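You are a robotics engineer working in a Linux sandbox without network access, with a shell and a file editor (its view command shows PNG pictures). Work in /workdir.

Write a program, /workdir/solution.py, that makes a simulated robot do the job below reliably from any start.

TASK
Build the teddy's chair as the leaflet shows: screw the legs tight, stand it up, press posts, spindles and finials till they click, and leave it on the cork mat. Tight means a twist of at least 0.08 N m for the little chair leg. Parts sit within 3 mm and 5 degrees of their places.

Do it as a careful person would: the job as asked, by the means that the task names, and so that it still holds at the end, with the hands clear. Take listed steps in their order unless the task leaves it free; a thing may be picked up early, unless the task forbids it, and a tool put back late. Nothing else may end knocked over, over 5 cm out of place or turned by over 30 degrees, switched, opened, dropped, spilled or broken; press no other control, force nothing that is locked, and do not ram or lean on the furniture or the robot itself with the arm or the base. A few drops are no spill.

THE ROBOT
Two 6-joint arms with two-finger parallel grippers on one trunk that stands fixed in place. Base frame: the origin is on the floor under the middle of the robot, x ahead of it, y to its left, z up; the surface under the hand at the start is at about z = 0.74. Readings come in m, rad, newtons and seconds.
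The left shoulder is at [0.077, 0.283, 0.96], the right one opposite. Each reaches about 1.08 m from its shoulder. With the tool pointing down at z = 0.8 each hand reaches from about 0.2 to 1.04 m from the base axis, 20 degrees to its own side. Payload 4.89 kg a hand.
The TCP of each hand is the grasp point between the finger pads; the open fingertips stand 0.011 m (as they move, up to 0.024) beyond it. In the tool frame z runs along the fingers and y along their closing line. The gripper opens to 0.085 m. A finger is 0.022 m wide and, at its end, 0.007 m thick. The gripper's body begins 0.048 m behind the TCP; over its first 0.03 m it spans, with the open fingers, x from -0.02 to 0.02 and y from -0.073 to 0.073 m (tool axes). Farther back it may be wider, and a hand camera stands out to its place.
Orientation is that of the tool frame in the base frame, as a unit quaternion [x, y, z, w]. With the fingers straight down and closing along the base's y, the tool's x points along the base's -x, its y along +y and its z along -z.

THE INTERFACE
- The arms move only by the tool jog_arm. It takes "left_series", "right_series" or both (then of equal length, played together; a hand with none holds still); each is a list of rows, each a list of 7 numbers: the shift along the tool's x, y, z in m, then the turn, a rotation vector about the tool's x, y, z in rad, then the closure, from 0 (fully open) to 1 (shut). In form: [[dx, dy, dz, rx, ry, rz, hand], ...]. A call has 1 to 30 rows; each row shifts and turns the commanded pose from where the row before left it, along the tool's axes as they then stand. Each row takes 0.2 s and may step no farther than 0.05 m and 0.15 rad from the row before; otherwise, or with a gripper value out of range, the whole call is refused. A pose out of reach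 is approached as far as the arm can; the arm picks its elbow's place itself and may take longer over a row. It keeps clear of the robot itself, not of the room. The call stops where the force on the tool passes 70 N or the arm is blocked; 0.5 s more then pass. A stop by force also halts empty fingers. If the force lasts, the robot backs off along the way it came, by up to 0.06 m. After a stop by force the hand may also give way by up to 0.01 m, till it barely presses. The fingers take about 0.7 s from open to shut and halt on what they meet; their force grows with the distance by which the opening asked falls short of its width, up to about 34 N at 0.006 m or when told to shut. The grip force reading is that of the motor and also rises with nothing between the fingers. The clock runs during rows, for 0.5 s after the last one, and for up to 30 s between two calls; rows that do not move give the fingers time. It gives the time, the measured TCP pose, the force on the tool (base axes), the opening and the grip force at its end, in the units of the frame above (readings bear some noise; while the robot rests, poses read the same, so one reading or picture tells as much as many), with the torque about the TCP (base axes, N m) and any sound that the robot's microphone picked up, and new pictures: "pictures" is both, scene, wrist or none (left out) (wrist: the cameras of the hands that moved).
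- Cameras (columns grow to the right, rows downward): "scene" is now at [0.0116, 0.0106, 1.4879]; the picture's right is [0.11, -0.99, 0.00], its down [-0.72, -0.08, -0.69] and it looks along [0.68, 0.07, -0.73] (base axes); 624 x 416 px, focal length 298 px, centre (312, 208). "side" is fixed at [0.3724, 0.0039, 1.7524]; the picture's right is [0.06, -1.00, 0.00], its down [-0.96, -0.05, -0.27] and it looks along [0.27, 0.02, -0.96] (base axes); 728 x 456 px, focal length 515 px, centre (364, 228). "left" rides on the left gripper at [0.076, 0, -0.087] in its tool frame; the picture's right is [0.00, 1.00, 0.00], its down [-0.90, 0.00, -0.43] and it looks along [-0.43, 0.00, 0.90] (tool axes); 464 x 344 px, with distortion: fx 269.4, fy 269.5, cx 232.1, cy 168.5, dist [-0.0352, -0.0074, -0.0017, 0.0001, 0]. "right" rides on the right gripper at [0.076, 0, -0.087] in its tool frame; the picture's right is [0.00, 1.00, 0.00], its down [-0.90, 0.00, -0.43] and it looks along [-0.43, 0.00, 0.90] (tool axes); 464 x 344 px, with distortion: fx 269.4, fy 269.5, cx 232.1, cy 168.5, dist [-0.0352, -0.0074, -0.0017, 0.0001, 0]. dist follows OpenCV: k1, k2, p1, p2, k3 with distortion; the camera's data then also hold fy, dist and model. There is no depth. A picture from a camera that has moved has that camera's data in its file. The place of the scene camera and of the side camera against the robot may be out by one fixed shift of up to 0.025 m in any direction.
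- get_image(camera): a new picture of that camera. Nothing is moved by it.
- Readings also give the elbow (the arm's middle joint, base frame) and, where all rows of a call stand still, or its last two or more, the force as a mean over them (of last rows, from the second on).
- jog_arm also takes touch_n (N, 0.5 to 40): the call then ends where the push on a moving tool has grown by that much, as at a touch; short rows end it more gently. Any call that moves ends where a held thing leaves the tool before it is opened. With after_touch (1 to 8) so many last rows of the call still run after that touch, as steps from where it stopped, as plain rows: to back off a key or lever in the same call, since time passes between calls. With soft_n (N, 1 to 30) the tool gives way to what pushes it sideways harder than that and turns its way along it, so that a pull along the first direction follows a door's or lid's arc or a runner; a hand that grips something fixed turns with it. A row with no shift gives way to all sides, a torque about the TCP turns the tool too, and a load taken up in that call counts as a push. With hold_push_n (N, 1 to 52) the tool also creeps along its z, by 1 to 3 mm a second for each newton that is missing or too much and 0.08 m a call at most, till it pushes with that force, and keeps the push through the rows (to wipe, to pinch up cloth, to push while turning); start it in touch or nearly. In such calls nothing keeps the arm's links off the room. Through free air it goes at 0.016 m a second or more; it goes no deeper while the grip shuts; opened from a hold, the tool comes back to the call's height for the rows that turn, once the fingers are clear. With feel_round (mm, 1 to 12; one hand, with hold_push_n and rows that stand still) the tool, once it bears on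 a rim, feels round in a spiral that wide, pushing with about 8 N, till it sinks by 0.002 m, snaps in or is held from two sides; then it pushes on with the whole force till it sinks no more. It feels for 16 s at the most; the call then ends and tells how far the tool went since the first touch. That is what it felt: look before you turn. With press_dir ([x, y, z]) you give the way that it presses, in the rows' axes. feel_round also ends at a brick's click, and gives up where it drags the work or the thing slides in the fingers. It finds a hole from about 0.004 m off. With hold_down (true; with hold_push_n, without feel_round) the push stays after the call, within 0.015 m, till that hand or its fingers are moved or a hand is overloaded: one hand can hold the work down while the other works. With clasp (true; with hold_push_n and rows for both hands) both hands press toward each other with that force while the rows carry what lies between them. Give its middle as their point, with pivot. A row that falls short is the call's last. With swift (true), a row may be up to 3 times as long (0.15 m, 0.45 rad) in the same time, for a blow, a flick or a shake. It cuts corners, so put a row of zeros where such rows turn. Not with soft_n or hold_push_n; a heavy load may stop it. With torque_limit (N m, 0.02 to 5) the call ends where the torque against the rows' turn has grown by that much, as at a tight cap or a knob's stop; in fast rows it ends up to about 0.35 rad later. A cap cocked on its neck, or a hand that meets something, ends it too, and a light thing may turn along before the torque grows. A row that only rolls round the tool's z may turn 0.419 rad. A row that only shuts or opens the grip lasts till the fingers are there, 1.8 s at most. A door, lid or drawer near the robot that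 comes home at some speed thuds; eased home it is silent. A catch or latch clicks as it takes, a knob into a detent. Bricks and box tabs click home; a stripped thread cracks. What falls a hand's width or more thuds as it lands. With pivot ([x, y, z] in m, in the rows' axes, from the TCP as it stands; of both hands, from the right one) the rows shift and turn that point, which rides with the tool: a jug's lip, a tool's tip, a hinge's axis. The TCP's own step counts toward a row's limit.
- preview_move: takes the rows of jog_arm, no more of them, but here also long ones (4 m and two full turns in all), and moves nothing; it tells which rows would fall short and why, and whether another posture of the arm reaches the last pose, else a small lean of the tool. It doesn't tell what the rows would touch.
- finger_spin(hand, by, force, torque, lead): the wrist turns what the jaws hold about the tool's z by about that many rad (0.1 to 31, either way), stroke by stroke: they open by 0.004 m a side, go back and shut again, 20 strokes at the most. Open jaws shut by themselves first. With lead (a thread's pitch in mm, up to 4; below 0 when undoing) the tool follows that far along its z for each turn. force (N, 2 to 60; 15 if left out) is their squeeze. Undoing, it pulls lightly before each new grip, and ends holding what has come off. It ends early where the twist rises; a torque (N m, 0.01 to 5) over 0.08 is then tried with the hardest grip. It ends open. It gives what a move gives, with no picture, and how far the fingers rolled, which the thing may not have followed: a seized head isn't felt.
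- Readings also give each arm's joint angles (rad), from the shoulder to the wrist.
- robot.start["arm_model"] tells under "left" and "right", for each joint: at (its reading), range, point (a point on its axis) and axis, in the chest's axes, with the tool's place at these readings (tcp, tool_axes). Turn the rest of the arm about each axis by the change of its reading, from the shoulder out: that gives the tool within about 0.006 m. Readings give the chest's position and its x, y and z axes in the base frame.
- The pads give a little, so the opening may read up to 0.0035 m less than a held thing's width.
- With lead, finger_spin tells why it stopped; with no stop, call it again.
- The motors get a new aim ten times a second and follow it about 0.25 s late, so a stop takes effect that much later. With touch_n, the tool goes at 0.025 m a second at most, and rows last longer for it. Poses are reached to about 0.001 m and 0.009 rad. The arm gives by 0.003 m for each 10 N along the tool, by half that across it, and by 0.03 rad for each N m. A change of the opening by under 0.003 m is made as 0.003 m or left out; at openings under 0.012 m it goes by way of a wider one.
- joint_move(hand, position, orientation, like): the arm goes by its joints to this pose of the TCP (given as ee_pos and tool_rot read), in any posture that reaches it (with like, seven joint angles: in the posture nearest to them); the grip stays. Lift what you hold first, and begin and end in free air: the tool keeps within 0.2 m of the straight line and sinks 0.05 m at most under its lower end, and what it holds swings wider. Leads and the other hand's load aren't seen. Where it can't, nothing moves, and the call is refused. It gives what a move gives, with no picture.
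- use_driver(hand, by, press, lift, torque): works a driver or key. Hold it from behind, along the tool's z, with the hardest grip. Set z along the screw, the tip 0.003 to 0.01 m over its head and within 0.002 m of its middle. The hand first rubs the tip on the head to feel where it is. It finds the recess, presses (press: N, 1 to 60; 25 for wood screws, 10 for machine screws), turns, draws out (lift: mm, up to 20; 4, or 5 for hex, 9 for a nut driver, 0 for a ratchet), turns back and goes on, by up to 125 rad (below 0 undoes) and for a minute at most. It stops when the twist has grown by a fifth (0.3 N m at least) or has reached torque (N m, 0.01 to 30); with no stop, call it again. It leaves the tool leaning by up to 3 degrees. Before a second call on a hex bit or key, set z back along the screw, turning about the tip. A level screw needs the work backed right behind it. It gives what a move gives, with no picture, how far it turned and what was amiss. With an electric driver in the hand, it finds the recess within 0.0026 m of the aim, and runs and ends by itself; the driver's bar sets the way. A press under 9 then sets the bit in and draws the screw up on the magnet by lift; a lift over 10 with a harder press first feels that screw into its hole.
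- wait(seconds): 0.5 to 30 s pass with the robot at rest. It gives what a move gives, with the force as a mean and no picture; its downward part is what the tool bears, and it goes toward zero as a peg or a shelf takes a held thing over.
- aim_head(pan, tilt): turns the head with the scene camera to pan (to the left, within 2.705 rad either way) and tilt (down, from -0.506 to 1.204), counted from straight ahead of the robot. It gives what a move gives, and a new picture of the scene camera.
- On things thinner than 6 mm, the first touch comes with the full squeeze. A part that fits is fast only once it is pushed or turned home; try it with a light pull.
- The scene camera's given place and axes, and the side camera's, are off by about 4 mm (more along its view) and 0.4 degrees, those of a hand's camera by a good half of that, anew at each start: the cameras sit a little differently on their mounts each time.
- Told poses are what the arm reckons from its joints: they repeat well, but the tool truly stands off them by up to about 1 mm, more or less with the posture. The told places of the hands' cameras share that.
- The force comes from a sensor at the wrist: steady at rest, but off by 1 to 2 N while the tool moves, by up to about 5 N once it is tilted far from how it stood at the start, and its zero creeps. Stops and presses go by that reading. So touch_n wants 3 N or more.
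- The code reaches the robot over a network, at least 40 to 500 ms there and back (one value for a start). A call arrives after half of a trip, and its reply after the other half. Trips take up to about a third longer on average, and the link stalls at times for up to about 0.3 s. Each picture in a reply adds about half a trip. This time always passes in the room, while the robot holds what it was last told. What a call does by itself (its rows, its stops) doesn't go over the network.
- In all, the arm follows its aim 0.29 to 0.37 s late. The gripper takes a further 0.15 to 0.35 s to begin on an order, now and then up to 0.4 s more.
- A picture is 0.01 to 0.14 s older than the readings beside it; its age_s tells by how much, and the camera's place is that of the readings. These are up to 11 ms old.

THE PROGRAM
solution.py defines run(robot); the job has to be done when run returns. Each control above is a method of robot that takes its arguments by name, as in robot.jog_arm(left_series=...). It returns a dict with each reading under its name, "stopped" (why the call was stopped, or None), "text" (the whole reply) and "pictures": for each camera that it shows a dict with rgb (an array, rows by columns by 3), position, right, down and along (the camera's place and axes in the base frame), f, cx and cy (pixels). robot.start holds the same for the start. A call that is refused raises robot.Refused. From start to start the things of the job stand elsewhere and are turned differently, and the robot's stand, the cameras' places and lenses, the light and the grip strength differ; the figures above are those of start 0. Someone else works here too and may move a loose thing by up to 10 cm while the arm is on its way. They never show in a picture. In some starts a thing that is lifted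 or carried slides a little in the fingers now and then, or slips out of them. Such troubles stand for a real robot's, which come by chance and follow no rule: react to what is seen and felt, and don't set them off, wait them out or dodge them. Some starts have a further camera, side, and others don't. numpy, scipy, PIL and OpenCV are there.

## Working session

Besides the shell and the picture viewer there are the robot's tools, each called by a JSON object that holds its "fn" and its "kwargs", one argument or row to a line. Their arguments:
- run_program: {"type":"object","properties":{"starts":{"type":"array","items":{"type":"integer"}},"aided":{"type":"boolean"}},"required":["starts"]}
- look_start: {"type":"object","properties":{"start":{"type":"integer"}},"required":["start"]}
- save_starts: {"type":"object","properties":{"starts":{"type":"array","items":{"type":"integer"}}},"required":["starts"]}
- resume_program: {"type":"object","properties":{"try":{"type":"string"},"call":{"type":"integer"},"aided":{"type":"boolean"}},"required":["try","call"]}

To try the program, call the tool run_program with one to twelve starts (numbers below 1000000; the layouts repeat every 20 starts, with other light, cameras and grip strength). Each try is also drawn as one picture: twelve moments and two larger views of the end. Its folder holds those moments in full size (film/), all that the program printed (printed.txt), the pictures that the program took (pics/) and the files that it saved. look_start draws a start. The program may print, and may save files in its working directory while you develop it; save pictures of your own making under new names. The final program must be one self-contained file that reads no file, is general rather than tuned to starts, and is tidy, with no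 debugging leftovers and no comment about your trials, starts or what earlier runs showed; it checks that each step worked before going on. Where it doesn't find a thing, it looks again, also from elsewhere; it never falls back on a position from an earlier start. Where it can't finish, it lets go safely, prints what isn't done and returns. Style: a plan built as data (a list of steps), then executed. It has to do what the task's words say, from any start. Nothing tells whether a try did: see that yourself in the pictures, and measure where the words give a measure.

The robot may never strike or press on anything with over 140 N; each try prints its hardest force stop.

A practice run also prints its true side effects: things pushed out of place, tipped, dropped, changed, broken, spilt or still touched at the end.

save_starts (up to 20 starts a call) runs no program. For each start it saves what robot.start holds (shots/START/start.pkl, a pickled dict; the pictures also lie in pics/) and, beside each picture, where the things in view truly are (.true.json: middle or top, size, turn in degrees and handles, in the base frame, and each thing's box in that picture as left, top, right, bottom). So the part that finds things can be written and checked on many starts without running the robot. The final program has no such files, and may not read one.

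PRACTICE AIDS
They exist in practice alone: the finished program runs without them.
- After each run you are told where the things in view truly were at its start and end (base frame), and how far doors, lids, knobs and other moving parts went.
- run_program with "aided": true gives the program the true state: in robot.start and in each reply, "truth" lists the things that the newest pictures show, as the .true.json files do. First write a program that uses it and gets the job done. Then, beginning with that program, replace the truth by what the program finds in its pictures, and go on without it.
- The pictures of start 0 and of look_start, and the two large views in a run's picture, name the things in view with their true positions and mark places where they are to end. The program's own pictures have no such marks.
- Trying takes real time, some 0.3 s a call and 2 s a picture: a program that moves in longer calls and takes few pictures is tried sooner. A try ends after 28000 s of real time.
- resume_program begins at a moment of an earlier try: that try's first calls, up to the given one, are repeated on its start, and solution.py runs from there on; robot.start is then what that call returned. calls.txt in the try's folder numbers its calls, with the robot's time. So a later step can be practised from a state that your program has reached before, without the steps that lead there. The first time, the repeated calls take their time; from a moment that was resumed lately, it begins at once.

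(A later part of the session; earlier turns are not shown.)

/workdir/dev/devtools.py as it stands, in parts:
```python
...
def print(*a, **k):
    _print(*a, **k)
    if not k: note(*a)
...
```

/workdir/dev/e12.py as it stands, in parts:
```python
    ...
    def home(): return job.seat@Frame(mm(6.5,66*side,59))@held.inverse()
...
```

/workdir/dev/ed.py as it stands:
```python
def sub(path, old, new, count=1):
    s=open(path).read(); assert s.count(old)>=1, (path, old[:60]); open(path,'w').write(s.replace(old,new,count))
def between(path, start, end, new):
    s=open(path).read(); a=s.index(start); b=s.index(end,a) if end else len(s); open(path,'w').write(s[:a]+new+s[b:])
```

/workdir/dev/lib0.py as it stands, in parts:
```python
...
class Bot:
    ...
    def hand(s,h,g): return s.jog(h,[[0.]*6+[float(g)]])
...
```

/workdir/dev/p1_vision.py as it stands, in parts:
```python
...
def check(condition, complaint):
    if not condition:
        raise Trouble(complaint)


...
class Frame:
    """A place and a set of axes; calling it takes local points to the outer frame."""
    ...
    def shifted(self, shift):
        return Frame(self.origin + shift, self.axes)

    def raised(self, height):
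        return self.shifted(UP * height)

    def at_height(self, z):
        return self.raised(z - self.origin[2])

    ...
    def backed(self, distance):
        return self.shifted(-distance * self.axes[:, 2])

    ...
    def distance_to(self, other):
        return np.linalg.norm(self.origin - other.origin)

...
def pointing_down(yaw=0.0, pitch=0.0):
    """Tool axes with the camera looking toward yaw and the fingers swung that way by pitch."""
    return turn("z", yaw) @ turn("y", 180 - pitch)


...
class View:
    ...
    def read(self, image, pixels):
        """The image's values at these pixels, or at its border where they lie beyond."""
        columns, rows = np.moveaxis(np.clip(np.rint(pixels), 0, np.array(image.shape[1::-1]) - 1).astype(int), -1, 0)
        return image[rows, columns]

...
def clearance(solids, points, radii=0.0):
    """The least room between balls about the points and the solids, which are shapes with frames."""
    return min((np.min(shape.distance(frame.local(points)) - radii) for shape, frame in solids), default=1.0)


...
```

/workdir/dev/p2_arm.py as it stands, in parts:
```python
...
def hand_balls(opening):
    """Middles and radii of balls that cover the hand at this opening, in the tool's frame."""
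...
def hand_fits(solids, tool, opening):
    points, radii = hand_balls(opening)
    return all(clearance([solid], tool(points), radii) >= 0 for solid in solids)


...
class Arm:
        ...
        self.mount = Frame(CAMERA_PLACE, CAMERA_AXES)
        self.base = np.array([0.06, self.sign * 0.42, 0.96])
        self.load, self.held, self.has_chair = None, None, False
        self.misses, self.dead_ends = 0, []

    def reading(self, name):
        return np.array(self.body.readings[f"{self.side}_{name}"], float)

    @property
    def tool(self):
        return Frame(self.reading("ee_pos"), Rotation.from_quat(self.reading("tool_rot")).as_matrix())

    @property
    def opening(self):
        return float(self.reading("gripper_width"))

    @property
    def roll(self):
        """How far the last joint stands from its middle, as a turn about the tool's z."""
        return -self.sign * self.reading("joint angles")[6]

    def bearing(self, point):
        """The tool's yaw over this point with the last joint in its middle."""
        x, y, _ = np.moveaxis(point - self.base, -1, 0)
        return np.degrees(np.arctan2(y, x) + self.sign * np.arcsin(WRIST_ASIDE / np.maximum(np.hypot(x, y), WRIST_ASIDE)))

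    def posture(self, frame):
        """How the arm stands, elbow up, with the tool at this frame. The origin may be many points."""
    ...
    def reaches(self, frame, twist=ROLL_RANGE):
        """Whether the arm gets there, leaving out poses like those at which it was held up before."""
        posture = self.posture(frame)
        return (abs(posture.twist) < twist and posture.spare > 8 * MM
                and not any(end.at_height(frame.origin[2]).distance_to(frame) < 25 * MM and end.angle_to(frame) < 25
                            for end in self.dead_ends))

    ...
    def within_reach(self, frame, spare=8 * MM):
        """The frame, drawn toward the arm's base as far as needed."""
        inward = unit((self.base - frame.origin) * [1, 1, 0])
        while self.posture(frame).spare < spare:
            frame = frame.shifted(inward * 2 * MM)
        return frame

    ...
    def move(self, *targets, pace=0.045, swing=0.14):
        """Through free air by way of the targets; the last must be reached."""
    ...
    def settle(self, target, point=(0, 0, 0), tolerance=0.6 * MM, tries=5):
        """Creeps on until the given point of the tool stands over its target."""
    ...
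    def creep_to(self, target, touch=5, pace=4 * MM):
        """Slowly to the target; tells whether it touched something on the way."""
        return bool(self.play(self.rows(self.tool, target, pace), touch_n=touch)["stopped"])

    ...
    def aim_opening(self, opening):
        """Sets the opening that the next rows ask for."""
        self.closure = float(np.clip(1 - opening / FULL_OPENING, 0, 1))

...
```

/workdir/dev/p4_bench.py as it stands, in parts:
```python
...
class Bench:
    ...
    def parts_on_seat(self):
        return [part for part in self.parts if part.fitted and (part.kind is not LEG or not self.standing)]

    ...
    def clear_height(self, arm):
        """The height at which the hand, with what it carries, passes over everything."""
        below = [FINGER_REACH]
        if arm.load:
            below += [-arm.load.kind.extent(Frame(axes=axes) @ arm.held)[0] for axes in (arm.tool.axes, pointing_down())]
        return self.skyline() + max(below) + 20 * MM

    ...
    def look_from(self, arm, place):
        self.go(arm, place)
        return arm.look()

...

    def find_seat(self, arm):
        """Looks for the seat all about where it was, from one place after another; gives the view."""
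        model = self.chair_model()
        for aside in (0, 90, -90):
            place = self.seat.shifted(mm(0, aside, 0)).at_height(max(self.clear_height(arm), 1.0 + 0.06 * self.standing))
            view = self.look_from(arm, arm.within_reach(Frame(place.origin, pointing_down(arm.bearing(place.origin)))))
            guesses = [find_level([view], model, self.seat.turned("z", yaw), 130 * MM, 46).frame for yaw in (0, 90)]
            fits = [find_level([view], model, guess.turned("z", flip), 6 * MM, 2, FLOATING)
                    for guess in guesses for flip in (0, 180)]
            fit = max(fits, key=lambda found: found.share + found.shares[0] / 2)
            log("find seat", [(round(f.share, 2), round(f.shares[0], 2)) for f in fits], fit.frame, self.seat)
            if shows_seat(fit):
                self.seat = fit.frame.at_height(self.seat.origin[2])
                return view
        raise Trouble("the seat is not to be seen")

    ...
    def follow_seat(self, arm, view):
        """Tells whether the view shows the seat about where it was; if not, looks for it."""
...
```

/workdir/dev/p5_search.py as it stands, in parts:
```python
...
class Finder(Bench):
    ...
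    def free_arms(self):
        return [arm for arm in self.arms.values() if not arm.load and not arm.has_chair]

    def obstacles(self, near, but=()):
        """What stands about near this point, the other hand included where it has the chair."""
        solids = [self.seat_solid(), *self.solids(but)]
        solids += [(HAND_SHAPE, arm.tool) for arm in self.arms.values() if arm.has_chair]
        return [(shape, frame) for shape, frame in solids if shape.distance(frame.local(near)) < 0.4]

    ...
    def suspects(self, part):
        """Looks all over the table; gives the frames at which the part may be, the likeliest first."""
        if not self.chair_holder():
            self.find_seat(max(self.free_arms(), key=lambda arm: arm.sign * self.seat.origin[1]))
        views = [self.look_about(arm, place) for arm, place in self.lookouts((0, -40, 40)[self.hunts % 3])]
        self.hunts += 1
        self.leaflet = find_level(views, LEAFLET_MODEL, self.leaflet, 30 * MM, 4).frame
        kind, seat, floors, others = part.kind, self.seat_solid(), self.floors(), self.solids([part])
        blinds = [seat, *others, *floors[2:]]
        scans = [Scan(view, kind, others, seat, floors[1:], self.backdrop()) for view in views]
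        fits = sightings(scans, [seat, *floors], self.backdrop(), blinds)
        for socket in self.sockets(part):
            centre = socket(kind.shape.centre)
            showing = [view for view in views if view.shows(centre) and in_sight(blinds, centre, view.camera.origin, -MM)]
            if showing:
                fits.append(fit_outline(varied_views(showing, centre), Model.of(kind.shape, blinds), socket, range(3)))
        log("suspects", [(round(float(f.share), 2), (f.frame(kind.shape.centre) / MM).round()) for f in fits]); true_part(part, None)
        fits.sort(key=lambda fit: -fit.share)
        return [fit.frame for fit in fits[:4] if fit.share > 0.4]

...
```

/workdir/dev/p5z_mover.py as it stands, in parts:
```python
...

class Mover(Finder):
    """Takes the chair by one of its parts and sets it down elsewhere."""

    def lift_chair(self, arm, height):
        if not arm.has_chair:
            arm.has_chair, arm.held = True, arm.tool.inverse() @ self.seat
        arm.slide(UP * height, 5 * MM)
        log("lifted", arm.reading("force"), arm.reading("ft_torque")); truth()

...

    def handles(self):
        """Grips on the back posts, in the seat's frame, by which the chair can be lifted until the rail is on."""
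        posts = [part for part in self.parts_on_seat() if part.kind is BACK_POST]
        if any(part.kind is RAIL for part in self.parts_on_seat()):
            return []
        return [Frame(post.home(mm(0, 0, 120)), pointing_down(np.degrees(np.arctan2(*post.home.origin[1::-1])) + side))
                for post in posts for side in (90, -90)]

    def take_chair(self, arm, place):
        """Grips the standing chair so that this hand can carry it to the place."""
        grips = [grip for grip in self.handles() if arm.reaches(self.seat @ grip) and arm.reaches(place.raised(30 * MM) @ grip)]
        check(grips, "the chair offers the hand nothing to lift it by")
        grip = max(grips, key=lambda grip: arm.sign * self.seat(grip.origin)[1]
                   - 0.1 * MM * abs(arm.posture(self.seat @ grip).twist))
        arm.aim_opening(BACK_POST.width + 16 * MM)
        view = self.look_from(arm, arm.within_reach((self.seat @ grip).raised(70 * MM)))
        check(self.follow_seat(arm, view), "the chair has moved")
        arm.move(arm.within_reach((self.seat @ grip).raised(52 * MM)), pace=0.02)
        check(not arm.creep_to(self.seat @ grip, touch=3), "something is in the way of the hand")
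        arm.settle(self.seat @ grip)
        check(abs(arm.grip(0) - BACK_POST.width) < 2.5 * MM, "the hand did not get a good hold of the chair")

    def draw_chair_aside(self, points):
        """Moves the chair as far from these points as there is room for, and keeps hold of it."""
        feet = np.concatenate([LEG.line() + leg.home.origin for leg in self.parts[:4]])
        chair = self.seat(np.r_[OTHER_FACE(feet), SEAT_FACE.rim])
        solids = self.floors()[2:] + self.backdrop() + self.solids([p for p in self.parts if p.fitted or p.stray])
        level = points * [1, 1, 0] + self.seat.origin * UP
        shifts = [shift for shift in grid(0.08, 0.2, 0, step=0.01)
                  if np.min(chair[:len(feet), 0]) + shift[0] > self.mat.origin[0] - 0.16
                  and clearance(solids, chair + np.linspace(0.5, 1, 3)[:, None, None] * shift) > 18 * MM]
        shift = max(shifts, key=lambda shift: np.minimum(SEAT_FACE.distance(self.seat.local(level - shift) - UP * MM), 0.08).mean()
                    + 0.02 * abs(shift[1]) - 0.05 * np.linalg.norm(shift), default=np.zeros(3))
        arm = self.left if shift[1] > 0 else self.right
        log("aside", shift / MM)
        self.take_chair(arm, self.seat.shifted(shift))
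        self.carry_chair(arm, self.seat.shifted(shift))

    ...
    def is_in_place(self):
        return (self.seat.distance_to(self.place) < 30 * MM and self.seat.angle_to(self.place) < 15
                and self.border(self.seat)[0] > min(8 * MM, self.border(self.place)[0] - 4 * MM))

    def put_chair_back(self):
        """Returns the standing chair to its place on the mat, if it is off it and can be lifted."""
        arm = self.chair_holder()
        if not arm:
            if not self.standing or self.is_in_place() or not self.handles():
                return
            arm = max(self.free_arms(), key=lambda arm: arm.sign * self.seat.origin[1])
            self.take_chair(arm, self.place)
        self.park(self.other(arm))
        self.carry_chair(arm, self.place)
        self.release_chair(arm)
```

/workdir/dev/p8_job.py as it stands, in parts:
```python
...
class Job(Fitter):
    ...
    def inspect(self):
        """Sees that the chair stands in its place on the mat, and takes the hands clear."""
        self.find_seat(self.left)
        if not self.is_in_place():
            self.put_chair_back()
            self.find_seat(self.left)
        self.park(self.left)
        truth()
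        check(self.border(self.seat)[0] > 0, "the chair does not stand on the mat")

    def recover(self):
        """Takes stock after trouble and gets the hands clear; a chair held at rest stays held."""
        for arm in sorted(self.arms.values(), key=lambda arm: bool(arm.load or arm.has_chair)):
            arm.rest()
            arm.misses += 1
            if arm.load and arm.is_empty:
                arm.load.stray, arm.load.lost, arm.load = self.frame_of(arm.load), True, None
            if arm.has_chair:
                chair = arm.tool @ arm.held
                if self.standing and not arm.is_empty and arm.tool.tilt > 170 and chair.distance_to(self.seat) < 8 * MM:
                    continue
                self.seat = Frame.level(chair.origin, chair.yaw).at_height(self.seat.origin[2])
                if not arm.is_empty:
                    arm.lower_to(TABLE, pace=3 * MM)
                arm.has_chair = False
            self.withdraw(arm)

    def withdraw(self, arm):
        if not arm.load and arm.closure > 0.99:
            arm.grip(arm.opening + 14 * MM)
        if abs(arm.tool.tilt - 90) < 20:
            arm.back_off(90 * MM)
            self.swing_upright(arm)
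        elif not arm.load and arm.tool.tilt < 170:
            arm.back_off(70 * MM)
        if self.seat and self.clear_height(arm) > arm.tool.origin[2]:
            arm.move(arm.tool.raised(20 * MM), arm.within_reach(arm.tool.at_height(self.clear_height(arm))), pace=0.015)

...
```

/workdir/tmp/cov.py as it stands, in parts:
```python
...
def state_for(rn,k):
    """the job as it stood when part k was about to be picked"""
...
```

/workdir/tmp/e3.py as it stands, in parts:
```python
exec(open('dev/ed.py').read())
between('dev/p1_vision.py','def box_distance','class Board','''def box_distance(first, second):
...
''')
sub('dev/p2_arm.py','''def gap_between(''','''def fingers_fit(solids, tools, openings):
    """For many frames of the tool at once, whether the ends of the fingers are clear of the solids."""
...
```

```bash
cd /workdir && python3 - <<'EOF'
exec(open('dev/ed.py').read())
sub('dev/p2_arm.py','''    def bearing(self, point):''','''    @property
    def is_flipped(self):
        """Whether the wrist is folded the other way, as it is for the level hand."""
        return self.reading("joint angles")[5] < 0

    def bearing(self, point):''')
sub('dev/p8_job.py','if abs(arm.tool.tilt - 90) < 20:','if arm.is_flipped:')
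sub('dev/p8_job.py','if self.standing and not arm.is_empty and arm.tool.tilt > 170 and chair.distance_to(self.seat) < 8 * MM:',
 'if self.standing and not (arm.is_empty or arm.is_flipped) and chair.distance_to(self.seat) < 8 * MM:')
sub('dev/p4_bench.py','''    def find_seat(self, arm):''','''    def view_seat(self, arm, aside=0):
        place = self.seat.shifted(mm(0, aside, 0)).at_height(max(self.clear_height(arm), 1.0 + 0.06 * self.standing))
        return self.look_from(arm, arm.within_reach(Frame(place.origin, pointing_down(arm.bearing(place.origin)))))

    def find_seat(self, arm):''')
sub('dev/p4_bench.py','''            place = self.seat.shifted(mm(0, aside, 0)).at_height(max(self.clear_height(arm), 1.0 + 0.06 * self.standing))
            view = self.look_from(arm, arm.within_reach(Frame(place.origin, pointing_down(arm.bearing(place.origin)))))
''','''            view = self.view_seat(arm, aside)
''')
sub('dev/p8_job.py','''        self.find_seat(self.left)
        if not self.is_in_place():
            self.put_chair_back()
            self.find_seat(self.left)
''','''        self.follow_seat(self.left, self.view_seat(self.left))
        if not self.is_in_place():
            self.put_chair_back()
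            self.follow_seat(self.left, self.view_seat(self.left))
''')
sub('dev/p5_search.py','''            self.find_seat(max(self.free_arms(), key=lambda arm: arm.sign * self.seat.origin[1]))
''','''            self.follow_seat(self.nearest_arm(), self.view_seat(self.nearest_arm()))
''')
sub('dev/p5_search.py','''    def obstacles(self, near, but=()):''','''    def nearest_arm(self):
        return max(self.free_arms(), key=lambda arm: arm.sign * self.seat.origin[1])

    def obstacles(self, near, but=()):''')
between('dev/p5z_mover.py','    def handles(self):','    def draw_chair_aside','''    def handles(self):
        """Grips on the back posts, in the seat's frame: from above, or aslant where the rail covers them."""
        members, grips = self.parts_on_seat(), []
        holds = ((95, 50), (95, -50)) if any(part.kind is RAIL for part in members) else ((120, 0),)
        for post, side, (height, pitch) in itertools.product(members, (90, -90), holds):
            if post.kind is BACK_POST:
                yaw = np.degrees(np.arctan2(*post.home.origin[1::-1])) + side
                grip = Frame(post.home(mm(0, 0, height)), pointing_down(yaw, pitch))
                others = [(part.kind.shape, part.home) for part in members if part is not post]
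                if all(hand_fits(others, grip.backed(way), POST_OPENING) for way in mm(0, 15, 30, 45, 60)):
                    grips.append(grip)
        return grips

    def take_chair(self, arm, place):
        """Grips the standing chair so that this hand can carry it to the place."""
        grips = [grip for grip in self.handles()
                 if arm.reaches((self.seat @ grip).backed(70 * MM), spare=0) and arm.reaches(place.raised(30 * MM) @ grip)]
        check(grips, "the chair offers the hand nothing to lift it by")
        grip = max(grips, key=lambda grip: arm.sign * self.seat(grip.origin)[1]
                   - 0.1 * MM * abs(arm.posture(self.seat @ grip).twist))
        arm.aim_opening(POST_OPENING)
        view = self.look_from(arm, arm.within_reach((self.seat @ grip).backed(70 * MM)))
        check(self.follow_seat(arm, view), "the chair has moved")
        arm.move(arm.within_reach((self.seat @ grip).backed(52 * MM)), pace=0.02)
        check(not arm.creep_to(self.seat @ grip, touch=3), "something is in the way of the hand")
        arm.settle(self.seat @ grip)
        check(abs(arm.grip(0) - BACK_POST.width) < 2.5 * MM, "the hand did not get a good hold of the chair")

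''')
sub('dev/p5z_mover.py','''                 if arm.reaches((self.seat @ grip).backed(70 * MM), spare=0) and arm.reaches(place.raised(30 * MM) @ grip)]''',
'''                 if arm.reaches(self.seat @ grip) and arm.reaches(place.raised(30 * MM) @ grip)]''')
sub('dev/p5z_mover.py','''class Mover(Finder):''','''POST_OPENING = BACK_POST.width + 16 * MM


class Mover(Finder):''')
sub('dev/p5z_mover.py','arm = max(self.free_arms(), key=lambda arm: arm.sign * self.seat.origin[1])','arm = self.nearest_arm()')
EOF
cat > tmp/h1.py <<'EOF'
exec(open('/workdir/tmp/cov.py').read().split("if __name__")[0])
for rn in ['023_start21','023_start22','023_start25','023_start27','023_start28','023_start32']:
  for k in (5,6,8,10,11,13,14,15):
    j=state_for(rn,k)
    if j is None: continue
    H=j.handles()
    print(rn,k,(j.seat.origin/MM).round(),round(j.seat.yaw),[((g.origin/MM).round()[1],round(g.yaw),g.axes[:,2].round(1).tolist(),''.join(a.side[0] for a in j.arms.values() if a.reaches(j.seat@g))) for g in H])
EOF
python3 tmp/h1.py 2>&1 | cut -c1-330 | head -30
```

```text
023_start21 5 [ 683. -112.  887.] 152 [(np.float64(-66.0), 41, [0.0, 0.0, -1.0], 'l'), (np.float64(-66.0), -139, [-0.0, -0.0, -1.0], 'lr')]
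023_start21 6 [ 682. -112.  887.] 152 [(np.float64(-66.0), 41, [0.0, 0.0, -1.0], 'l'), (np.float64(-66.0), -139, [-0.0, -0.0, -1.0], 'lr'), (np.float64(66.0), 139, [-0.0, 0.0, -1.0], 'lr'), (np.float64(66.0), -41, [0.0, -0.0, -1.0], 'lr')]
023_start21 8 [ 684. -112.  887.] 152 [(np.float64(-66.0), 41, [0.0, 0.0, -1.0], 'l'), (np.float64(-66.0), -139, [-0.0, -0.0, -1.0], 'lr'), (np.float64(66.0), 139, [-0.0, 0.0, -1.0], 'lr'), (np.float64(66.0), -41, [0.0, -0.0, -1.0], 'lr')]
023_start21 10 [ 684. -111.  887.] 152 [(np.float64(-66.0), 41, [0.0, 0.0, -1.0], 'l'), (np.float64(-66.0), -139, [-0.0, -0.0, -1.0], 'lr'), (np.float64(66.0), 139, [-0.0, 0.0, -1.0], 'lr'), (np.float64(66.0), -41, [0.0, -0.0, -1.0], 'lr')]
023_start21 11 [ 683. -111.  887.] 152 [(np.float64(66.0), 139, [-0.0, 0.0, -1.0], 'lr'), (np.float64(66.0), -41, [0.0, -0.0, -1.0], 'lr')]
023_start21 13 [ 683. -111.  887.] 152 []
023_start21 14 [ 684. -110.  887.] 152 []
023_start21 15 [ 685. -111.  887.] 152 []
023_start22 5 [ 679. -128.  887.] 147 [(np.float64(-66.0), 41, [0.0, 0.0, -1.0], 'lr'), (np.float64(-66.0), -139, [-0.0, -0.0, -1.0], 'lr')]
023_start22 6 [ 679. -127.  887.] 147 [(np.float64(-66.0), 41, [0.0, 0.0, -1.0], 'lr'), (np.float64(-66.0), -139, [-0.0, -0.0, -1.0], 'lr'), (np.float64(66.0), 139, [-0.0, 0.0, -1.0], 'lr'), (np.float64(66.0), -41, [0.0, -0.0, -1.0], 'lr')]
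023_start22 8 [ 675. -122.  887.] 143 [(np.float64(-66.0), 41, [0.0, 0.0, -1.0], 'lr'), (np.float64(-66.0), -139, [-0.0, -0.0, -1.0], 'lr'), (np.float64(66.0), 139, [-0.0, 0.0, -1.0], 'lr'), (np.float64(66.0), -41, [0.0, -0.0, -1.0], 'lr')]
023_start22 10 [ 675. -121.  887.] 143 [(np.float64(-66.0), 41, [0.0, 0.0, -1.0], 'lr'), (np.float64(-66.0), -139, [-0.0, -0.0, -1.0], 'lr'), (np.float64(66.0), 139, [-0.0, 0.0, -1.0], 'lr'), (np.float64(66.0), -41, [0.0, -0.0, -1.0], 'lr')]
023_start22 11 [ 675. -122.  887.] 143 [(np.float64(66.0), 139, [-0.0, 0.0, -1.0], 'lr'), (np.float64(66.0), -41, [0.0, -0.0, -1.0], 'lr')]
023_start22 13 [ 676. -122.  887.] 143 []
023_start22 14 [ 676. -122.  887.] 143 []
023_start22 15 [ 676. -202.  887.] 143 []
023_start25 5 [737.   7. 887.] 160 [(np.float64(-66.0), 41, [0.0, 0.0, -1.0], 'l'), (np.float64(-66.0), -139, [-0.0, -0.0, -1.0], 'lr')]
023_start25 6 [736.   7. 887.] 159 [(np.float64(-66.0), 41, [0.0, 0.0, -1.0], 'l'), (np.float64(-66.0), -139, [-0.0, -0.0, -1.0], 'lr'), (np.float64(66.0), 139, [-0.0, 0.0, -1.0], 'lr'), (np.float64(66.0), -41, [0.0, -0.0, -1.0], 'lr')]
023_start25 8 [737.   6. 887.] 160 [(np.float64(-66.0), 41, [0.0, 0.0, -1.0], 'l'), (np.float64(-66.0), -139, [-0.0, -0.0, -1.0], 'lr'), (np.float64(66.0), 139, [-0.0, 0.0, -1.0], 'lr'), (np.float64(66.0), -41, [0.0, -0.0, -1.0], 'lr')]
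023_start25 10 [737.   7. 887.] 160 [(np.float64(-66.0), 41, [0.0, 0.0, -1.0], 'l'), (np.float64(-66.0), -139, [-0.0, -0.0, -1.0], 'lr'), (np.float64(66.0), 139, [-0.0, 0.0, -1.0], 'lr'), (np.float64(66.0), -41, [0.0, -0.0, -1.0], 'lr')]
023_start25 11 [737.   7. 887.] 160 [(np.float64(66.0), 139, [-0.0, 0.0, -1.0], 'lr'), (np.float64(66.0), -41, [0.0, -0.0, -1.0], 'lr')]
023_start25 13 [738.   7. 887.] 160 []
023_start25 14 [738.   9. 887.] 161 []
023_start25 15 [738.   8. 887.] 161 []
023_start27 5 [749. -20. 887.] 161 [(np.float64(-66.0), 41, [0.0, 0.0, -1.0], 'l'), (np.float64(-66.0), -139, [-0.0, -0.0, -1.0], 'lr')]
023_start27 6 [749. -20. 887.] 161 [(np.float64(-66.0), 41, [0.0, 0.0, -1.0], 'l'), (np.float64(-66.0), -139, [-0.0, -0.0, -1.0], 'lr'), (np.float64(66.0), 139, [-0.0, 0.0, -1.0], 'lr'), (np.float64(66.0), -41, [0.0, -0.0, -1.0], 'lr')]
023_start27 8 [751. -18. 887.] 161 [(np.float64(-66.0), 41, [0.0, 0.0, -1.0], 'l'), (np.float64(-66.0), -139, [-0.0, -0.0, -1.0], 'lr'), (np.float64(66.0), 139, [-0.0, 0.0, -1.0], 'lr'), (np.float64(66.0), -41, [0.0, -0.0, -1.0], 'lr')]
023_start27 10 [751. -18. 887.] 161 [(np.float64(-66.0), 41, [0.0, 0.0, -1.0], 'l'), (np.float64(-66.0), -139, [-0.0, -0.0, -1.0], 'lr'), (np.float64(66.0), 139, [-0.0, 0.0, -1.0], 'lr'), (np.float64(66.0), -41, [0.0, -0.0, -1.0], 'lr')]
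023_start27 11 [751. -18. 887.] 161 [(np.float64(66.0), 139, [-0.0, 0.0, -1.0], 'lr'), (np.float64(66.0), -41, [0.0, -0.0, -1.0], 'lr')]
023_start27 13 [751. -18. 887.] 161 []
```

```bash
cd /workdir && grep -n "STEP 2[0-3]" runs/023_start22/log.txt; awk '/STEP 21/,0' runs/023_start22/log.txt | grep -v "TRUE\|lead\|freely" | cut -c1-200 | head -70; grep -h "find seat" runs/02[236]*/log.txt | python3 -c "
import sys,re
import numpy as np
for l in sys.stdin:
    m=re.findall(r'\[\s*([-\d.]+)\s+([-\d.]+)\s+([-\d.]+)\s*\] mm, yaw ([-\d.]+)',l)
    if len(m)==2:
        a,b=np.array(m,float); d=np.hypot(*(a-b)[:2])
        if d>12 and float(l.split('t=')[1].split()[0])>60: print(l.split()[0],l.split()[1],round(d),a,b)
"
```

```text
260:#637 t=1512.8 STEP 20 put on part 14 (top rail)
270:#659 t=1557.5 STEP 21 press in part 15 (finial)
281:#684 t=1604.0 STEP 22 press in part 16 (finial)
#659 t=1557.5 STEP 21 press in part 15 (finial)
#662 t=1565.6 tray 0.99 [-0.22 -0.28  0.  ]
#662 t=1565.6 part finial 0.72 [-0.24 -0.21  0.  ] 0.0
#667 t=1573.8 grip 0.0182
#668 t=1575.7 carry 19 [809, 808, 808, 808, 808, 790, 788, 788, 788, 820, 858, 896, 934, 972, 1010, 1048, 1086, 1086, 1094] -45
#670 t=1582.0 seat 0.81 [ 675.7 -121.6  887. ] mm, yaw 142.70, tilt 0.00 [ 0.7  -0.14  0.  ]
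#676 t=1592.1 touch True [-0.03 -0.91  1.5 ]
#677 t=1594.2 push 13 [ 589.1 -139.6 1065.1] [ 0.8 -0.6 12.4]
#678 t=1596.3 TEXT heard: snap
#678 t=1596.3 push 21 [ 589.5 -139.6 1063.1] [ 0.  -0.2 20.4]
#684 t=1604.0 STEP 22 press in part 16 (finial)
#686 t=1609.2 tray 0.98 [0.15 0.27 0.  ]
#686 t=1609.2 part finial 0.79 [-0.61  0.08  0.  ] 0.0
#690 t=1616.1 grip 0.0182
#691 t=1618.0 carry 20 [809, 808, 808, 808, 808, 808, 808, 808, 808, 808, 808, 820, 858, 896, 934, 972, 1010, 1048, 1086, 1094] -42
#691 t=1618.0 INJECT 15 0.8567085872639347 18
#692 t=1623.5 TEXT heard: thud
press in part 16 (finial): DEV drop
#694 t=1627.0 TROUBLE
#703 t=1644.9 find seat Fit(frame=[ 676.1 -121.3  886.7] mm, yaw 142.83, tilt 0.00, share=0.7796208530805687, shares=array([0.75, 0.  , 0.  , 0.  , 0.  , 0.  , 0.  , 0.  , 0.67, 0.  , 0.88, 0.  , 0.61
#729 t=1719.7 suspects [(0.7, 0.55, array([982.,  65., 798.])), (0.7, 0.55, array([ 941., -125.,  820.])), (0.85, 0.85, array([650., -15., 752.])), (0.66, 0.51, array([968., -79., 828.])), (0.29, 0.29
#735 t=1760.2 closely left Fit(frame=[649.6 -15.2 739.7] mm, yaw 179.97, tilt 2.49, share=0.8323699421965318, shares=array([0.83]))
#735 t=1760.2 aside [  0. -80.   0.]
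#738 t=1775.7 seat 0.79 [ 676.1 -121.9  887. ] mm, yaw 142.84, tilt 0.00 [-0.38  0.48  0.  ]
#744 t=1787.1 lifted [ 1.2  0.  -1.4] [-0.05  0.15  0.01]
press in part 16 (finial): the chair found no rest
#747 t=1795.6 TROUBLE
press in part 16 (finial): the left arm does not get to [ 0.65 -0.02  0.81]: stopped in row 22 (left hand): the force on the tool passed its limit at 82 N (the readings are from after the stop); the c
#756 t=1820.2 TROUBLE
press in part 16 (finial): the left arm does not get to [ 0.65 -0.02  0.81]: stopped in row 11 (left hand): the force on the tool passed its limit at 71 N (the readings are from after the stop); the c
#764 t=1836.9 TROUBLE
press in part 16 (finial): the left arm does not get to [ 0.67 -0.01  0.83]: stopped in row 15 (left hand): the force on the tool passed its limit at 78 N (the readings are from after the stop); the c
#772 t=1855.8 TROUBLE
#780 t=1872.8 TEXT heard: thud, thud
press in part 16 (finial): the left arm does not get to [ 0.66 -0.02  0.81]: stopped in row 25 (left hand): the force on the tool passed its limit at 133 N (the readings are from after the stop); the 
#782 t=1880.1 TROUBLE
#793 t=1907.7 closely left Fit(frame=[650.4 -14.9 740.2] mm, yaw -0.02, tilt 1.48, share=0.8596491228070176, shares=array([0.86]))
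#793 t=1907.7 grasp 3.1 left [ 0. -0. 26.] [-0.  0. -1.] [ 0.  0. 40.] (-60.5648060787676, 0.1928156923994816)
press in part 16 (finial): the left arm does not get to [ 0.65 -0.01  0.86]: stopped in row 20 (left hand): the force on the tool passed its limit at 98 N (the readings are from after the stop); the c
#794 t=1914.5 TROUBLE
#804 t=1939.8 closely left Fit(frame=[650.  -15.1 740.1] mm, yaw 0.00, tilt 1.05, share=0.8364779874213837, shares=array([0.84]))
#804 t=1939.8 grasp 3.7 left [ 0.   0.  30.5] [-0. -0. -1.] [ 0.  0. 40.] (71.43696009036772, 0.19261614537007243)
press in part 16 (finial): the left arm does not get to [ 0.65 -0.01  0.86]: stopped in row 30 (left hand): the force on the tool passed its limit at 84 N (the readings are from after the stop); the c
#805 t=1948.8 TROUBLE
press in part 16 (finial): the right arm does not get to [ 0.66 -0.02  0.81]: stopped in row 25 (right hand): the force on the tool passed its limit at 104 N (the readings are from after the stop); th
#814 t=1976.3 TROUBLE
#825 t=2006.3 closely left Fit(frame=[649.9 -15.4 739.9] mm, yaw -0.01, tilt 1.16, share=0.7954545454545454, shares=array([0.8]))
#825 t=2006.3 grasp 3.7 left [-0.   0.  30.5] [ 0. -0. -1.] [ 0.  0. 40.] (167.44769871276847, 0.19248013263922759)
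#833 t=2024.2 touched [ 0.57  0.25 91.86]
press in part 16 (finial): something is in the way of the finial
#833 t=2024.2 TROUBLE
Not done: press in part 16 (finial); look the chair over
#324 t=687.2 16 [715.8  117.6  761.   -34.69] [721.2  102.5  762.   -18.98]
#750 t=1574.8 75 [ 639.3   136.9   890.   -178.97] [684.9   77.2  887.   160.71]
#752 t=1590.9 113 [602.3 154.9 885.9 -17.8] [684.9   77.2  887.   160.71]
#754 t=1607.8 186 [819.   -51.4  885.7  -57.43] [684.9   77.2  887.   160.71]
#761 t=1635.8 74 [642.3  138.3  881.4    2.92] [684.9   77.2  887.   160.71]
#763 t=1650.7 111 [611.1  160.5  886.4  165.09] [684.9   77.2  887.   160.71]
#765 t=1670.0 188 [818.9  -55.2  892.1  -55.76] [684.9   77.2  887.   160.71]
#773 t=1700.6 70 [641.3  132.2  888.8    1.04] [684.9   77.2  887.   160.71]
#775 t=1718.9 112 [612.9  162.8  883.3  166.14] [684.9   77.2  887.   160.71]
#777 t=1735.9 190 [824.   -51.6  881.2  -61.29] [684.9   77.2  887.   160.71]
#784 t=1765.2 72 [ 638.    132.3   886.8  -179.04] [684.9   77.2  887.   160.71]
#786 t=1784.8 110 [602.8 149.7 889.2  -1.2] [684.9   77.2  887.   160.71]
#788 t=1804.4 189 [824.1  -50.6  880.3  -59.83] [684.9   77.2  887.   160.71]
#795 t=1832.8 72 [ 637.1   130.4   891.1  -179.38] [684.9   77.2  887.   160.71]
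#797 t=1850.4 112 [606.9  157.5  884.2  -15.69] [684.9   77.2  887.   160.71]
#799 t=1868.0 181 [817.  -46.4 885.7 127.2] [684.9   77.2  887.   160.71]
#806 t=1897.4 75 [642.   139.1  882.2    2.16] [684.9   77.2  887.   160.71]
#808 t=1915.8 108 [775.1  136.   890.4  -63.88] [684.9   77.2  887.   160.71]
#810 t=1934.9 179 [816.6  -44.2  885.7  119.27] [684.9   77.2  887.   160.71]
#252 t=551.0 15 [651.9  -18.1  760.8   -1.86] [641.3  -28.7  762.    11.26]
#296 t=646.5 21 [665.1  -35.1  761.   -20.16] [652.4  -18.7  762.    -1.87]
#584 t=1200.0 22 [ 632.4   -43.    888.9  -160.94] [ 644.    -23.9   887.   -170.87]
#586 t=1216.7 66 [ 646.1    41.7   882.3  -160.43] [ 644.    -23.9   887.   -170.87]
#588 t=1234.7 112 [ 634.5 -135.   884.5 -155.5] [ 644.    -23.9   887.   -170.87]
#596 t=1265.7 22 [ 633.1   -43.    888.1  -160.02] [ 644.    -23.9   887.   -170.87]
#598 t=1281.8 66 [ 647.     41.7   881.5  -165.38] [ 644.    -23.9   887.   -170.87]
#600 t=1299.8 97 [ 642.6  -121.3   886.3    23.97] [ 644.    -23.9   887.   -170.87]
#608 t=1330.6 22 [ 632.3   -43.    886.8  -160.08] [ 644.    -23.9   887.   -170.87]
#610 t=1346.5 63 [ 646.8    39.1   890.8  -163.29] [ 644.    -23.9   887.   -170.87]
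#612 t=1364.8 107 [ 635.   -130.3   885.9  -165.58] [ 644.    -23.9   887.   -170.87]
#620 t=1396.8 23 [ 631.7  -43.5  885.  -159.5] [ 644.    -23.9   887.   -170.87]
#622 t=1413.3 63 [ 646.3    38.9   889.4  -164.71] [ 644.    -23.9   887.   -170.87]
#624 t=1433.2 109 [ 633.8  -132.2   888.5  -154.76] [ 644.    -23.9   887.   -170.87]
#632 t=1466.4 23 [ 631.6   -43.3   886.3  -158.81] [ 644.    -23.9   887.   -170.87]
#634 t=1485.2 43 [ 645.4    19.3   883.7  -153.68] [ 644.    -23.9   887.   -170.87]
#636 t=1505.0 110 [ 633.2  -133.8   889.8  -156.73] [ 644.    -23.9   887.   -170.87]
#88 t=212.0 14 [661.1  -65.3  760.6   28.39] [655.4  -77.7  762.    16.18]
#339 t=838.3 62 [737.6  -92.8  885.5  176.85] [753.6  -32.5  887.   156.23]
#341 t=849.8 34 [727.4 -54.8 877.8 -25.2] [753.6  -32.5  887.   156.23]
#343 t=859.7 55 [741.6  -86.5  883.1  158.36] [753.6  -32.5  887.   156.23]
#351 t=884.1 126 [758.    93.5  891.2  144.18] [753.6  -32.5  887.   156.23]
#353 t=895.8 32 [731.6  -55.8  881.9  156.26] [753.6  -32.5  887.   156.23]
#355 t=906.3 39 [741.7  -69.7  889.   170.34] [753.6  -32.5  887.   156.23]
#363 t=930.9 76 [ 721.   -100.8   888.1   168.37] [753.6  -32.5  887.   156.23]
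#365 t=942.7 45 [720.5 -62.5 880.9 -18.6] [753.6  -32.5  887.   156.23]
#367 t=953.5 45 [740.7  -75.5  883.   169.25] [753.6  -32.5  887.   156.23]
#381 t=986.2 68 [726.9  -94.5  878.6  165.42] [753.6  -32.5  887.   156.23]
#383 t=998.3 44 [772.9  -72.4  888.5  -21.55] [753.6  -32.5  887.   156.23]
#385 t=1008.7 50 [735.8  -79.4  895.4  166.53] [753.6  -32.5  887.   156.23]
#350 t=758.3 12 [652.8  -40.2  760.8  -28.14] [664.1  -36.   762.   -16.53]
#316 t=632.0 136 [674.6   53.2  880.   168.13] [730.   -71.1  887.   147.45]
#320 t=653.0 61 [777.9  -32.9  884.7  130.76] [730.   -71.1  887.   147.45]
#333 t=679.6 125 [ 667.1  -179.1   892.4   -39.63] [730.   -71.1  887.   147.45]
#335 t=691.1 75 [ 662.7  -104.6   889.3   -24.58] [730.   -71.1  887.   147.45]
#337 t=702.1 53 [ 705.6  -118.4   888.    122.96] [730.   -71.1  887.   147.45]
#351 t=729.4 147 [ 624.1  -172.5   884.4   119.83] [730.   -71.1  887.   147.45]
#353 t=739.7 81 [ 659.4  -111.4   875.2   156.13] [730.   -71.1  887.   147.45]
#355 t=752.2 116 [ 743.5  -186.3   891.5     1.79] [730.   -71.1  887.   147.45]
#364 t=775.3 112 [785.6   26.7  881.4  138.86] [730.   -71.1  887.   147.45]
#366 t=786.4 59 [781.1  -41.6  893.6  -37.84] [730.   -71.1  887.   147.45]
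#368 t=798.7 117 [ 743.3  -187.    883.   -175.09] [730.   -71.1  887.   147.45]
#381 t=825.4 116 [ 634.3  -136.1   891.3   -64.83] [730.   -71.1  887.   147.45]
#385 t=846.3 119 [ 727.3  -189.8   884.3    -2.26] [730.   -71.1  887.   147.45]
#107 t=247.2 16 [ 675.5  -141.1   760.8    -4.82] [ 686.1  -129.2   762.     10.98]
#162 t=381.3 26 [ 699.   -131.1   761.5   -31.29] [ 675.   -141.    762.     -4.86]
#107 t=220.2 20 [746.7   28.9  760.8  -38.94] [765.6   34.2  762.   -20.57]
#353 t=740.2 13 [749.    34.9  761.5  -56.29] [747.6   22.1  762.   -44.97]
#409 t=935.2 19 [749.7    7.1  761.2  -40.53] [754.7  -11.   762.   -23.56]
#258 t=659.4 33 [6.549e+02 2.100e+01 7.651e+02 1.700e-01] [672.9   -6.8  762.   -29.03]
#260 t=670.8 71 [617.5   37.7  764.5  -44.84] [672.9   -6.8  762.   -29.03]
#262 t=684.1 96 [578.3   11.2  760.5  -13.96] [672.9   -6.8  762.   -29.03]
#270 t=706.9 38 [650.3   24.2  762.2    5.37] [672.9   -6.8  762.   -29.03]
#272 t=718.0 74 [614.4   39.2  766.   137.73] [672.9   -6.8  762.   -29.03]
#313 t=827.9 42 [574.7   26.5  764.   156.51] [614.4   39.2  762.   137.73]
#315 t=839.2 43 [574.4   23.   761.5  176.31] [614.4   39.2  762.   137.73]
#317 t=852.9 42 [572.2   38.8  759.3  145.42] [614.4   39.2  762.   137.73]
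#324 t=881.5 42 [574.1  26.1 764.2 156.7] [614.4   39.2  762.   137.73]
#326 t=893.1 43 [574.2  25.  762.8  -5.7] [614.4   39.2  762.   137.73]
#328 t=906.4 42 [574.5   27.   760.9  155.94] [614.4   39.2  762.   137.73]
#362 t=1006.1 53 [575.2    3.4  766.5    4.46] [614.4   39.2  762.   137.73]
#364 t=1017.5 65 [ 587.8    98.6   762.   -176.61] [614.4   39.2  762.   137.73]
#366 t=1029.7 41 [578.3   18.8  762.9  164.02] [614.4   39.2  762.   137.73]
#373 t=1058.4 43 [573.2  27.3 764.3 155.4] [614.4   39.2  762.   137.73]
#375 t=1068.8 43 [573.1   26.4  764.9   -5.73] [614.4   39.2  762.   137.73]
#377 t=1085.2 40 [578.8   20.   759.5  163.57] [614.4   39.2  762.   137.73]
#381 t=1110.9 14 [568.1   28.7  765.3  152.18] [578.8   20.   762.   163.57]
#383 t=1121.4 12 [568.5   26.6  763.3  171.78] [578.8   20.   762.   163.57]
#419 t=1232.5 14 [568.9   29.3  764.   151.71] [578.8   20.   762.   163.57]
#423 t=1257.1 17 [569.9  33.9 758.5 148.8] [578.8   20.   762.   163.57]
#431 t=1287.7 14 [568.4   28.8  763.5  151.98] [578.8   20.   762.   163.57]
#435 t=1311.2 17 [568.8   33.6  760.6  148.23] [578.8   20.   762.   163.57]
#476 t=1436.2 16 [567.5   31.8  762.8  148.81] [578.8   20.   762.   163.57]
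#483 t=1464.7 12 [568.4   26.8  763.8  154.16] [578.8   20.   762.   163.57]
#485 t=1475.2 31 [ 548.8    11.3   765.3  -166.28] [578.8   20.   762.   163.57]
#127 t=319.9 58 [639.9  -65.5  761.     5.87] [655.4   -9.4  762.    20.75]
#473 t=1303.4 15 [747.6 -47.6 886.1 140.7] [755.6 -34.5 887.  149.8]
```

```bash
cd /workdir && cat > tmp/h2.py <<'EOF'
exec(open('/workdir/tmp/cov.py').read().split("if __name__")[0])
j=state_for('023_start21',15)
post=j.parts[4]
others=[(p.kind.shape,p.home) for p in j.parts_on_seat() if p is not post]+[(SEAT_FACE,Frame())]
rad=np.degrees(np.arctan2(*post.home.origin[1::-1]))
for opening in (22*MM,):
  pts,rr=hand_balls(opening)
  for off in range(-180,180,15):
    row=[]
    for pitch in (40,50,60,70):
        best=max((min(clearance(others,Frame(post.home(mm(0,0,h)),pointing_down(rad+off,pitch)).backed(b*MM+w)(pts),rr) for w in mm(0,15,30,45,60)),h,b) for h in (85,90,95,100,105) for b in (0,6,12))
        row.append(f'{pitch}: {best[0]/MM:5.1f} h{best[1]} b{best[2]}')
    print(off,' | '.join(row))
EOF
python3 tmp/h2.py
```

```text
-180 40:  -5.6 h85 b6 | 50:  -2.1 h85 b12 | 60:   2.1 h90 b12 | 70:   4.3 h90 b12
-165 40:  -3.9 h85 b12 | 50:  -1.8 h90 b6 | 60:   3.5 h90 b12 | 70:   3.9 h90 b12
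-150 40:  -2.3 h85 b12 | 50:   0.3 h90 b12 | 60:   3.5 h90 b12 | 70:   4.0 h95 b12
-135 40:  -2.3 h85 b12 | 50:   2.0 h90 b12 | 60:   3.2 h90 b12 | 70:   3.7 h100 b12
-120 40:  -5.6 h85 b6 | 50:  -2.1 h85 b12 | 60:   2.1 h90 b12 | 70:   2.3 h95 b12
-105 40: -11.6 h100 b12 | 50:  -6.9 h85 b12 | 60:  -3.6 h85 b12 | 70:  -2.5 h95 b12
-90 40: -10.9 h90 b12 | 50: -10.7 h90 b12 | 60: -10.9 h85 b6 | 70:  -8.0 h90 b6
-75 40: -12.5 h85 b0 | 50: -12.3 h90 b12 | 60: -11.5 h85 b0 | 70: -11.1 h100 b6
-60 40: -12.5 h105 b6 | 50: -12.9 h105 b12 | 60: -14.4 h105 b12 | 70: -14.8 h105 b12
-45 40: -27.1 h85 b0 | 50: -25.7 h105 b6 | 60: -37.5 h105 b6 | 70: -42.0 h85 b12
-30 40: -12.3 h105 b6 | 50: -12.9 h105 b12 | 60: -24.4 h105 b12 | 70: -28.4 h105 b12
-15 40: -12.4 h95 b12 | 50: -12.4 h85 b6 | 60: -12.6 h105 b6 | 70: -22.1 h105 b12
0 40: -12.3 h90 b6 | 50: -12.3 h90 b12 | 60: -12.0 h105 b6 | 70: -15.5 h105 b0
15 40: -12.0 h100 b12 | 50: -11.2 h85 b12 | 60:  -7.3 h85 b12 | 70:  -5.8 h95 b12
30 40:  -8.0 h85 b12 | 50:  -4.5 h85 b12 | 60:  -1.1 h90 b12 | 70:   1.2 h90 b12
45 40:  -2.3 h85 b12 | 50:   0.4 h90 b12 | 60:  -0.3 h105 b12 | 70: -12.1 h85 b12
60 40:  -2.3 h85 b12 | 50:   1.5 h90 b12 | 60:  -0.3 h100 b12 | 70:  -5.9 h85 b12
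75 40:  -2.5 h85 b12 | 50:  -1.0 h90 b6 | 60:   3.5 h90 b12 | 70:   4.6 h90 b12
90 40:  -5.1 h85 b6 | 50:  -2.1 h85 b12 | 60:   2.8 h90 b12 | 70:   3.5 h90 b12
105 40:  -5.7 h85 b12 | 50:  -2.1 h85 b12 | 60:   1.7 h90 b12 | 70:   4.6 h90 b12
120 40:  -5.7 h85 b12 | 50:  -2.1 h85 b12 | 60:   1.8 h90 b12 | 70:   4.6 h90 b12
135 40:  -5.7 h85 b12 | 50:  -2.1 h85 b12 | 60:   1.6 h90 b12 | 70:   4.6 h90 b12
150 40:  -5.7 h85 b12 | 50:  -2.1 h85 b12 | 60:   1.8 h90 b12 | 70:   4.6 h90 b12
165 40:  -5.7 h85 b12 | 50:  -2.1 h85 b12 | 60:   1.6 h90 b12 | 70:   4.6 h90 b12
```

```bash
cd /workdir && cat > tmp/h3.py <<'EOF'
exec(open('/workdir/tmp/cov.py').read().split("if __name__")[0])
for rn in ['023_start21','023_start25','023_start27','023_start28','023_start32']:
  j=state_for(rn,14)
  if j is None: continue
  print(rn,j.seat)
  for post in j.parts[4:6]:
    others=[(p.kind.shape,p.home) for p in j.parts_on_seat() if p is not post]+[(SEAT_FACE,Frame())]
    rad=np.degrees(np.arctan2(*post.home.origin[1::-1])); out=[]
    for off in range(-180,180,15):
      for pitch in (60,-60):
        g=Frame(post.home(mm(0,0,90)),pointing_down(rad+off,pitch)).backed(12*MM)
        if all(hand_fits(others,g.backed(w),22*MM) for w in mm(0,15,30,45,60)):
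            s=''.join(a.side[0] for a in j.arms.values() if a.reaches(j.seat@g) and a.reaches((j.seat@g).backed(0.07)))
            if s: out.append((off,pitch,s))
    print('  ',out)
EOF
python3 tmp/h3.py
```

```text
023_start21 [ 683.8 -110.5  887. ] mm, yaw 152.40, tilt 0.00
   [(-180, 60, 'lr'), (-165, 60, 'lr'), (-150, 60, 'lr'), (-135, 60, 'lr'), (-120, 60, 'lr'), (-60, -60, 'l'), (-45, -60, 'l'), (-30, -60, 'l'), (-15, -60, 'l'), (0, -60, 'lr'), (15, -60, 'lr'), (30, -60, 'lr'), (45, -60, 'r'), (60, -60, 'r'), (120, 60, 'l'), (135, 60, 'l'), (150, 60, 'l'), (165, 60, 'l')]
   [(-180, 60, 'lr'), (-165, 60, 'lr'), (-150, 60, 'lr'), (-135, 60, 'r'), (-120, 60, 'r'), (-105, 60, 'r'), (-90, 60, 'r'), (-75, 60, 'r'), (-60, -60, 'r'), (-45, -60, 'r'), (-30, -60, 'lr'), (-15, -60, 'l'), (0, -60, 'l'), (15, -60, 'lr'), (30, -60, 'lr'), (45, -60, 'r'), (60, -60, 'r'), (75, -60, 'r'), (90, -60, 'r'), (105, -60, 'r'), (120, 60, 'lr'), (120, -60, 'r'), (135, 60, 'lr'), (135, -60, 'r'), (150, 60, 'lr'), (165, 60, 'lr')]
023_start25 [738.4   8.8 887. ] mm, yaw 160.96, tilt 0.00
   [(-180, 60, 'l'), (-165, 60, 'lr'), (-150, 60, 'lr'), (-135, 60, 'lr'), (-120, 60, 'lr'), (-60, -60, 'l'), (-45, -60, 'l'), (-30, -60, 'l'), (-15, -60, 'l'), (0, -60, 'l'), (15, -60, 'lr'), (30, -60, 'lr'), (45, -60, 'r'), (60, -60, 'r'), (120, 60, 'l'), (135, 60, 'l'), (150, 60, 'l'), (165, 60, 'l')]
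   [(-180, 60, 'lr'), (-165, 60, 'lr'), (-150, 60, 'lr'), (-135, 60, 'r'), (-120, 60, 'r'), (-105, 60, 'r'), (-90, 60, 'r'), (-75, 60, 'r'), (-60, -60, 'r'), (-45, -60, 'r'), (-30, -60, 'lr'), (-15, -60, 'l'), (0, -60, 'l'), (15, -60, 'lr'), (30, -60, 'lr'), (45, -60, 'r'), (60, -60, 'r'), (75, -60, 'r'), (90, -60, 'r'), (105, -60, 'r'), (120, 60, 'lr'), (135, 60, 'lr'), (150, 60, 'lr'), (165, 60, 'lr')]
023_start27 [751.6 -17.3 887. ] mm, yaw 160.67, tilt 0.00
   [(-180, 60, 'l'), (-165, 60, 'lr'), (-150, 60, 'lr'), (-135, 60, 'lr'), (-120, 60, 'lr'), (-60, -60, 'l'), (-45, -60, 'l'), (-30, -60, 'l'), (-15, -60, 'l'), (0, -60, 'l'), (15, -60, 'lr'), (30, -60, 'lr'), (45, -60, 'r'), (60, -60, 'r'), (120, 60, 'l'), (135, 60, 'l'), (150, 60, 'l'), (165, 60, 'l')]
   [(-180, 60, 'lr'), (-165, 60, 'lr'), (-150, 60, 'lr'), (-135, 60, 'r'), (-120, 60, 'r'), (-105, 60, 'r'), (-90, 60, 'r'), (-75, 60, 'r'), (-60, -60, 'r'), (-45, -60, 'r'), (-30, -60, 'lr'), (-15, -60, 'l'), (0, -60, 'l'), (15, -60, 'lr'), (30, -60, 'lr'), (45, -60, 'r'), (60, -60, 'r'), (75, -60, 'r'), (90, -60, 'r'), (105, -60, 'r'), (120, 60, 'lr'), (135, 60, 'lr'), (150, 60, 'lr'), (165, 60, 'lr')]
023_start28 [733.8 -71.5 887. ] mm, yaw 142.27, tilt 0.00
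   [(-180, 60, 'l'), (-165, 60, 'l'), (-150, 60, 'lr'), (-135, 60, 'lr'), (-120, 60, 'lr'), (-30, -60, 'l'), (-15, -60, 'l'), (0, -60, 'l'), (15, -60, 'l'), (30, -60, 'lr'), (45, -60, 'lr'), (60, -60, 'r'), (150, 60, 'l'), (165, 60, 'l')]
   [(-180, 60, 'lr'), (-165, 60, 'lr'), (-150, 60, 'lr'), (-135, 60, 'lr'), (-120, 60, 'r'), (-105, 60, 'r'), (-90, 60, 'r'), (-75, 60, 'r'), (-60, -60, 'lr'), (-45, -60, 'r'), (-30, -60, 'r'), (-15, -60, 'lr'), (0, -60, 'l'), (15, -60, 'l'), (30, -60, 'lr'), (45, -60, 'lr'), (60, -60, 'r'), (75, -60, 'r'), (90, -60, 'r'), (105, -60, 'r'), (120, 60, 'lr'), (120, -60, 'r'), (135, 60, 'lr'), (150, 60, 'lr'), (165, 60, 'lr')]
023_start32 [648.8  31.  887. ] mm, yaw 175.77, tilt 0.00
   [(-180, 60, 'lr'), (-165, 60, 'lr'), (-150, 60, 'lr'), (-135, 60, 'lr'), (-120, 60, 'lr'), (-105, -60, 'l'), (-90, -60, 'l'), (-75, -60, 'l'), (-60, -60, 'l'), (-45, -60, 'l'), (-30, -60, 'l'), (-15, -60, 'l'), (0, -60, 'lr'), (15, -60, 'lr'), (30, -60, 'r'), (45, -60, 'r'), (60, -60, 'lr'), (75, 60, 'l'), (90, 60, 'l'), (105, 60, 'l'), (120, 60, 'l'), (135, 60, 'l'), (150, 60, 'l'), (165, 60, 'l')]
   [(-180, 60, 'lr'), (-165, 60, 'lr'), (-150, 60, 'lr'), (-135, 60, 'r'), (-120, 60, 'r'), (-105, 60, 'r'), (-90, 60, 'r'), (-75, 60, 'r'), (-60, -60, 'r'), (-45, -60, 'lr'), (-30, -60, 'l'), (-15, -60, 'l'), (0, -60, 'lr'), (15, -60, 'lr'), (30, -60, 'lr'), (45, -60, 'r'), (60, -60, 'r'), (75, -60, 'r'), (90, -60, 'r'), (105, -60, 'r'), (120, 60, 'lr'), (135, 60, 'lr'), (150, 60, 'lr'), (165, 60, 'lr')]
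```

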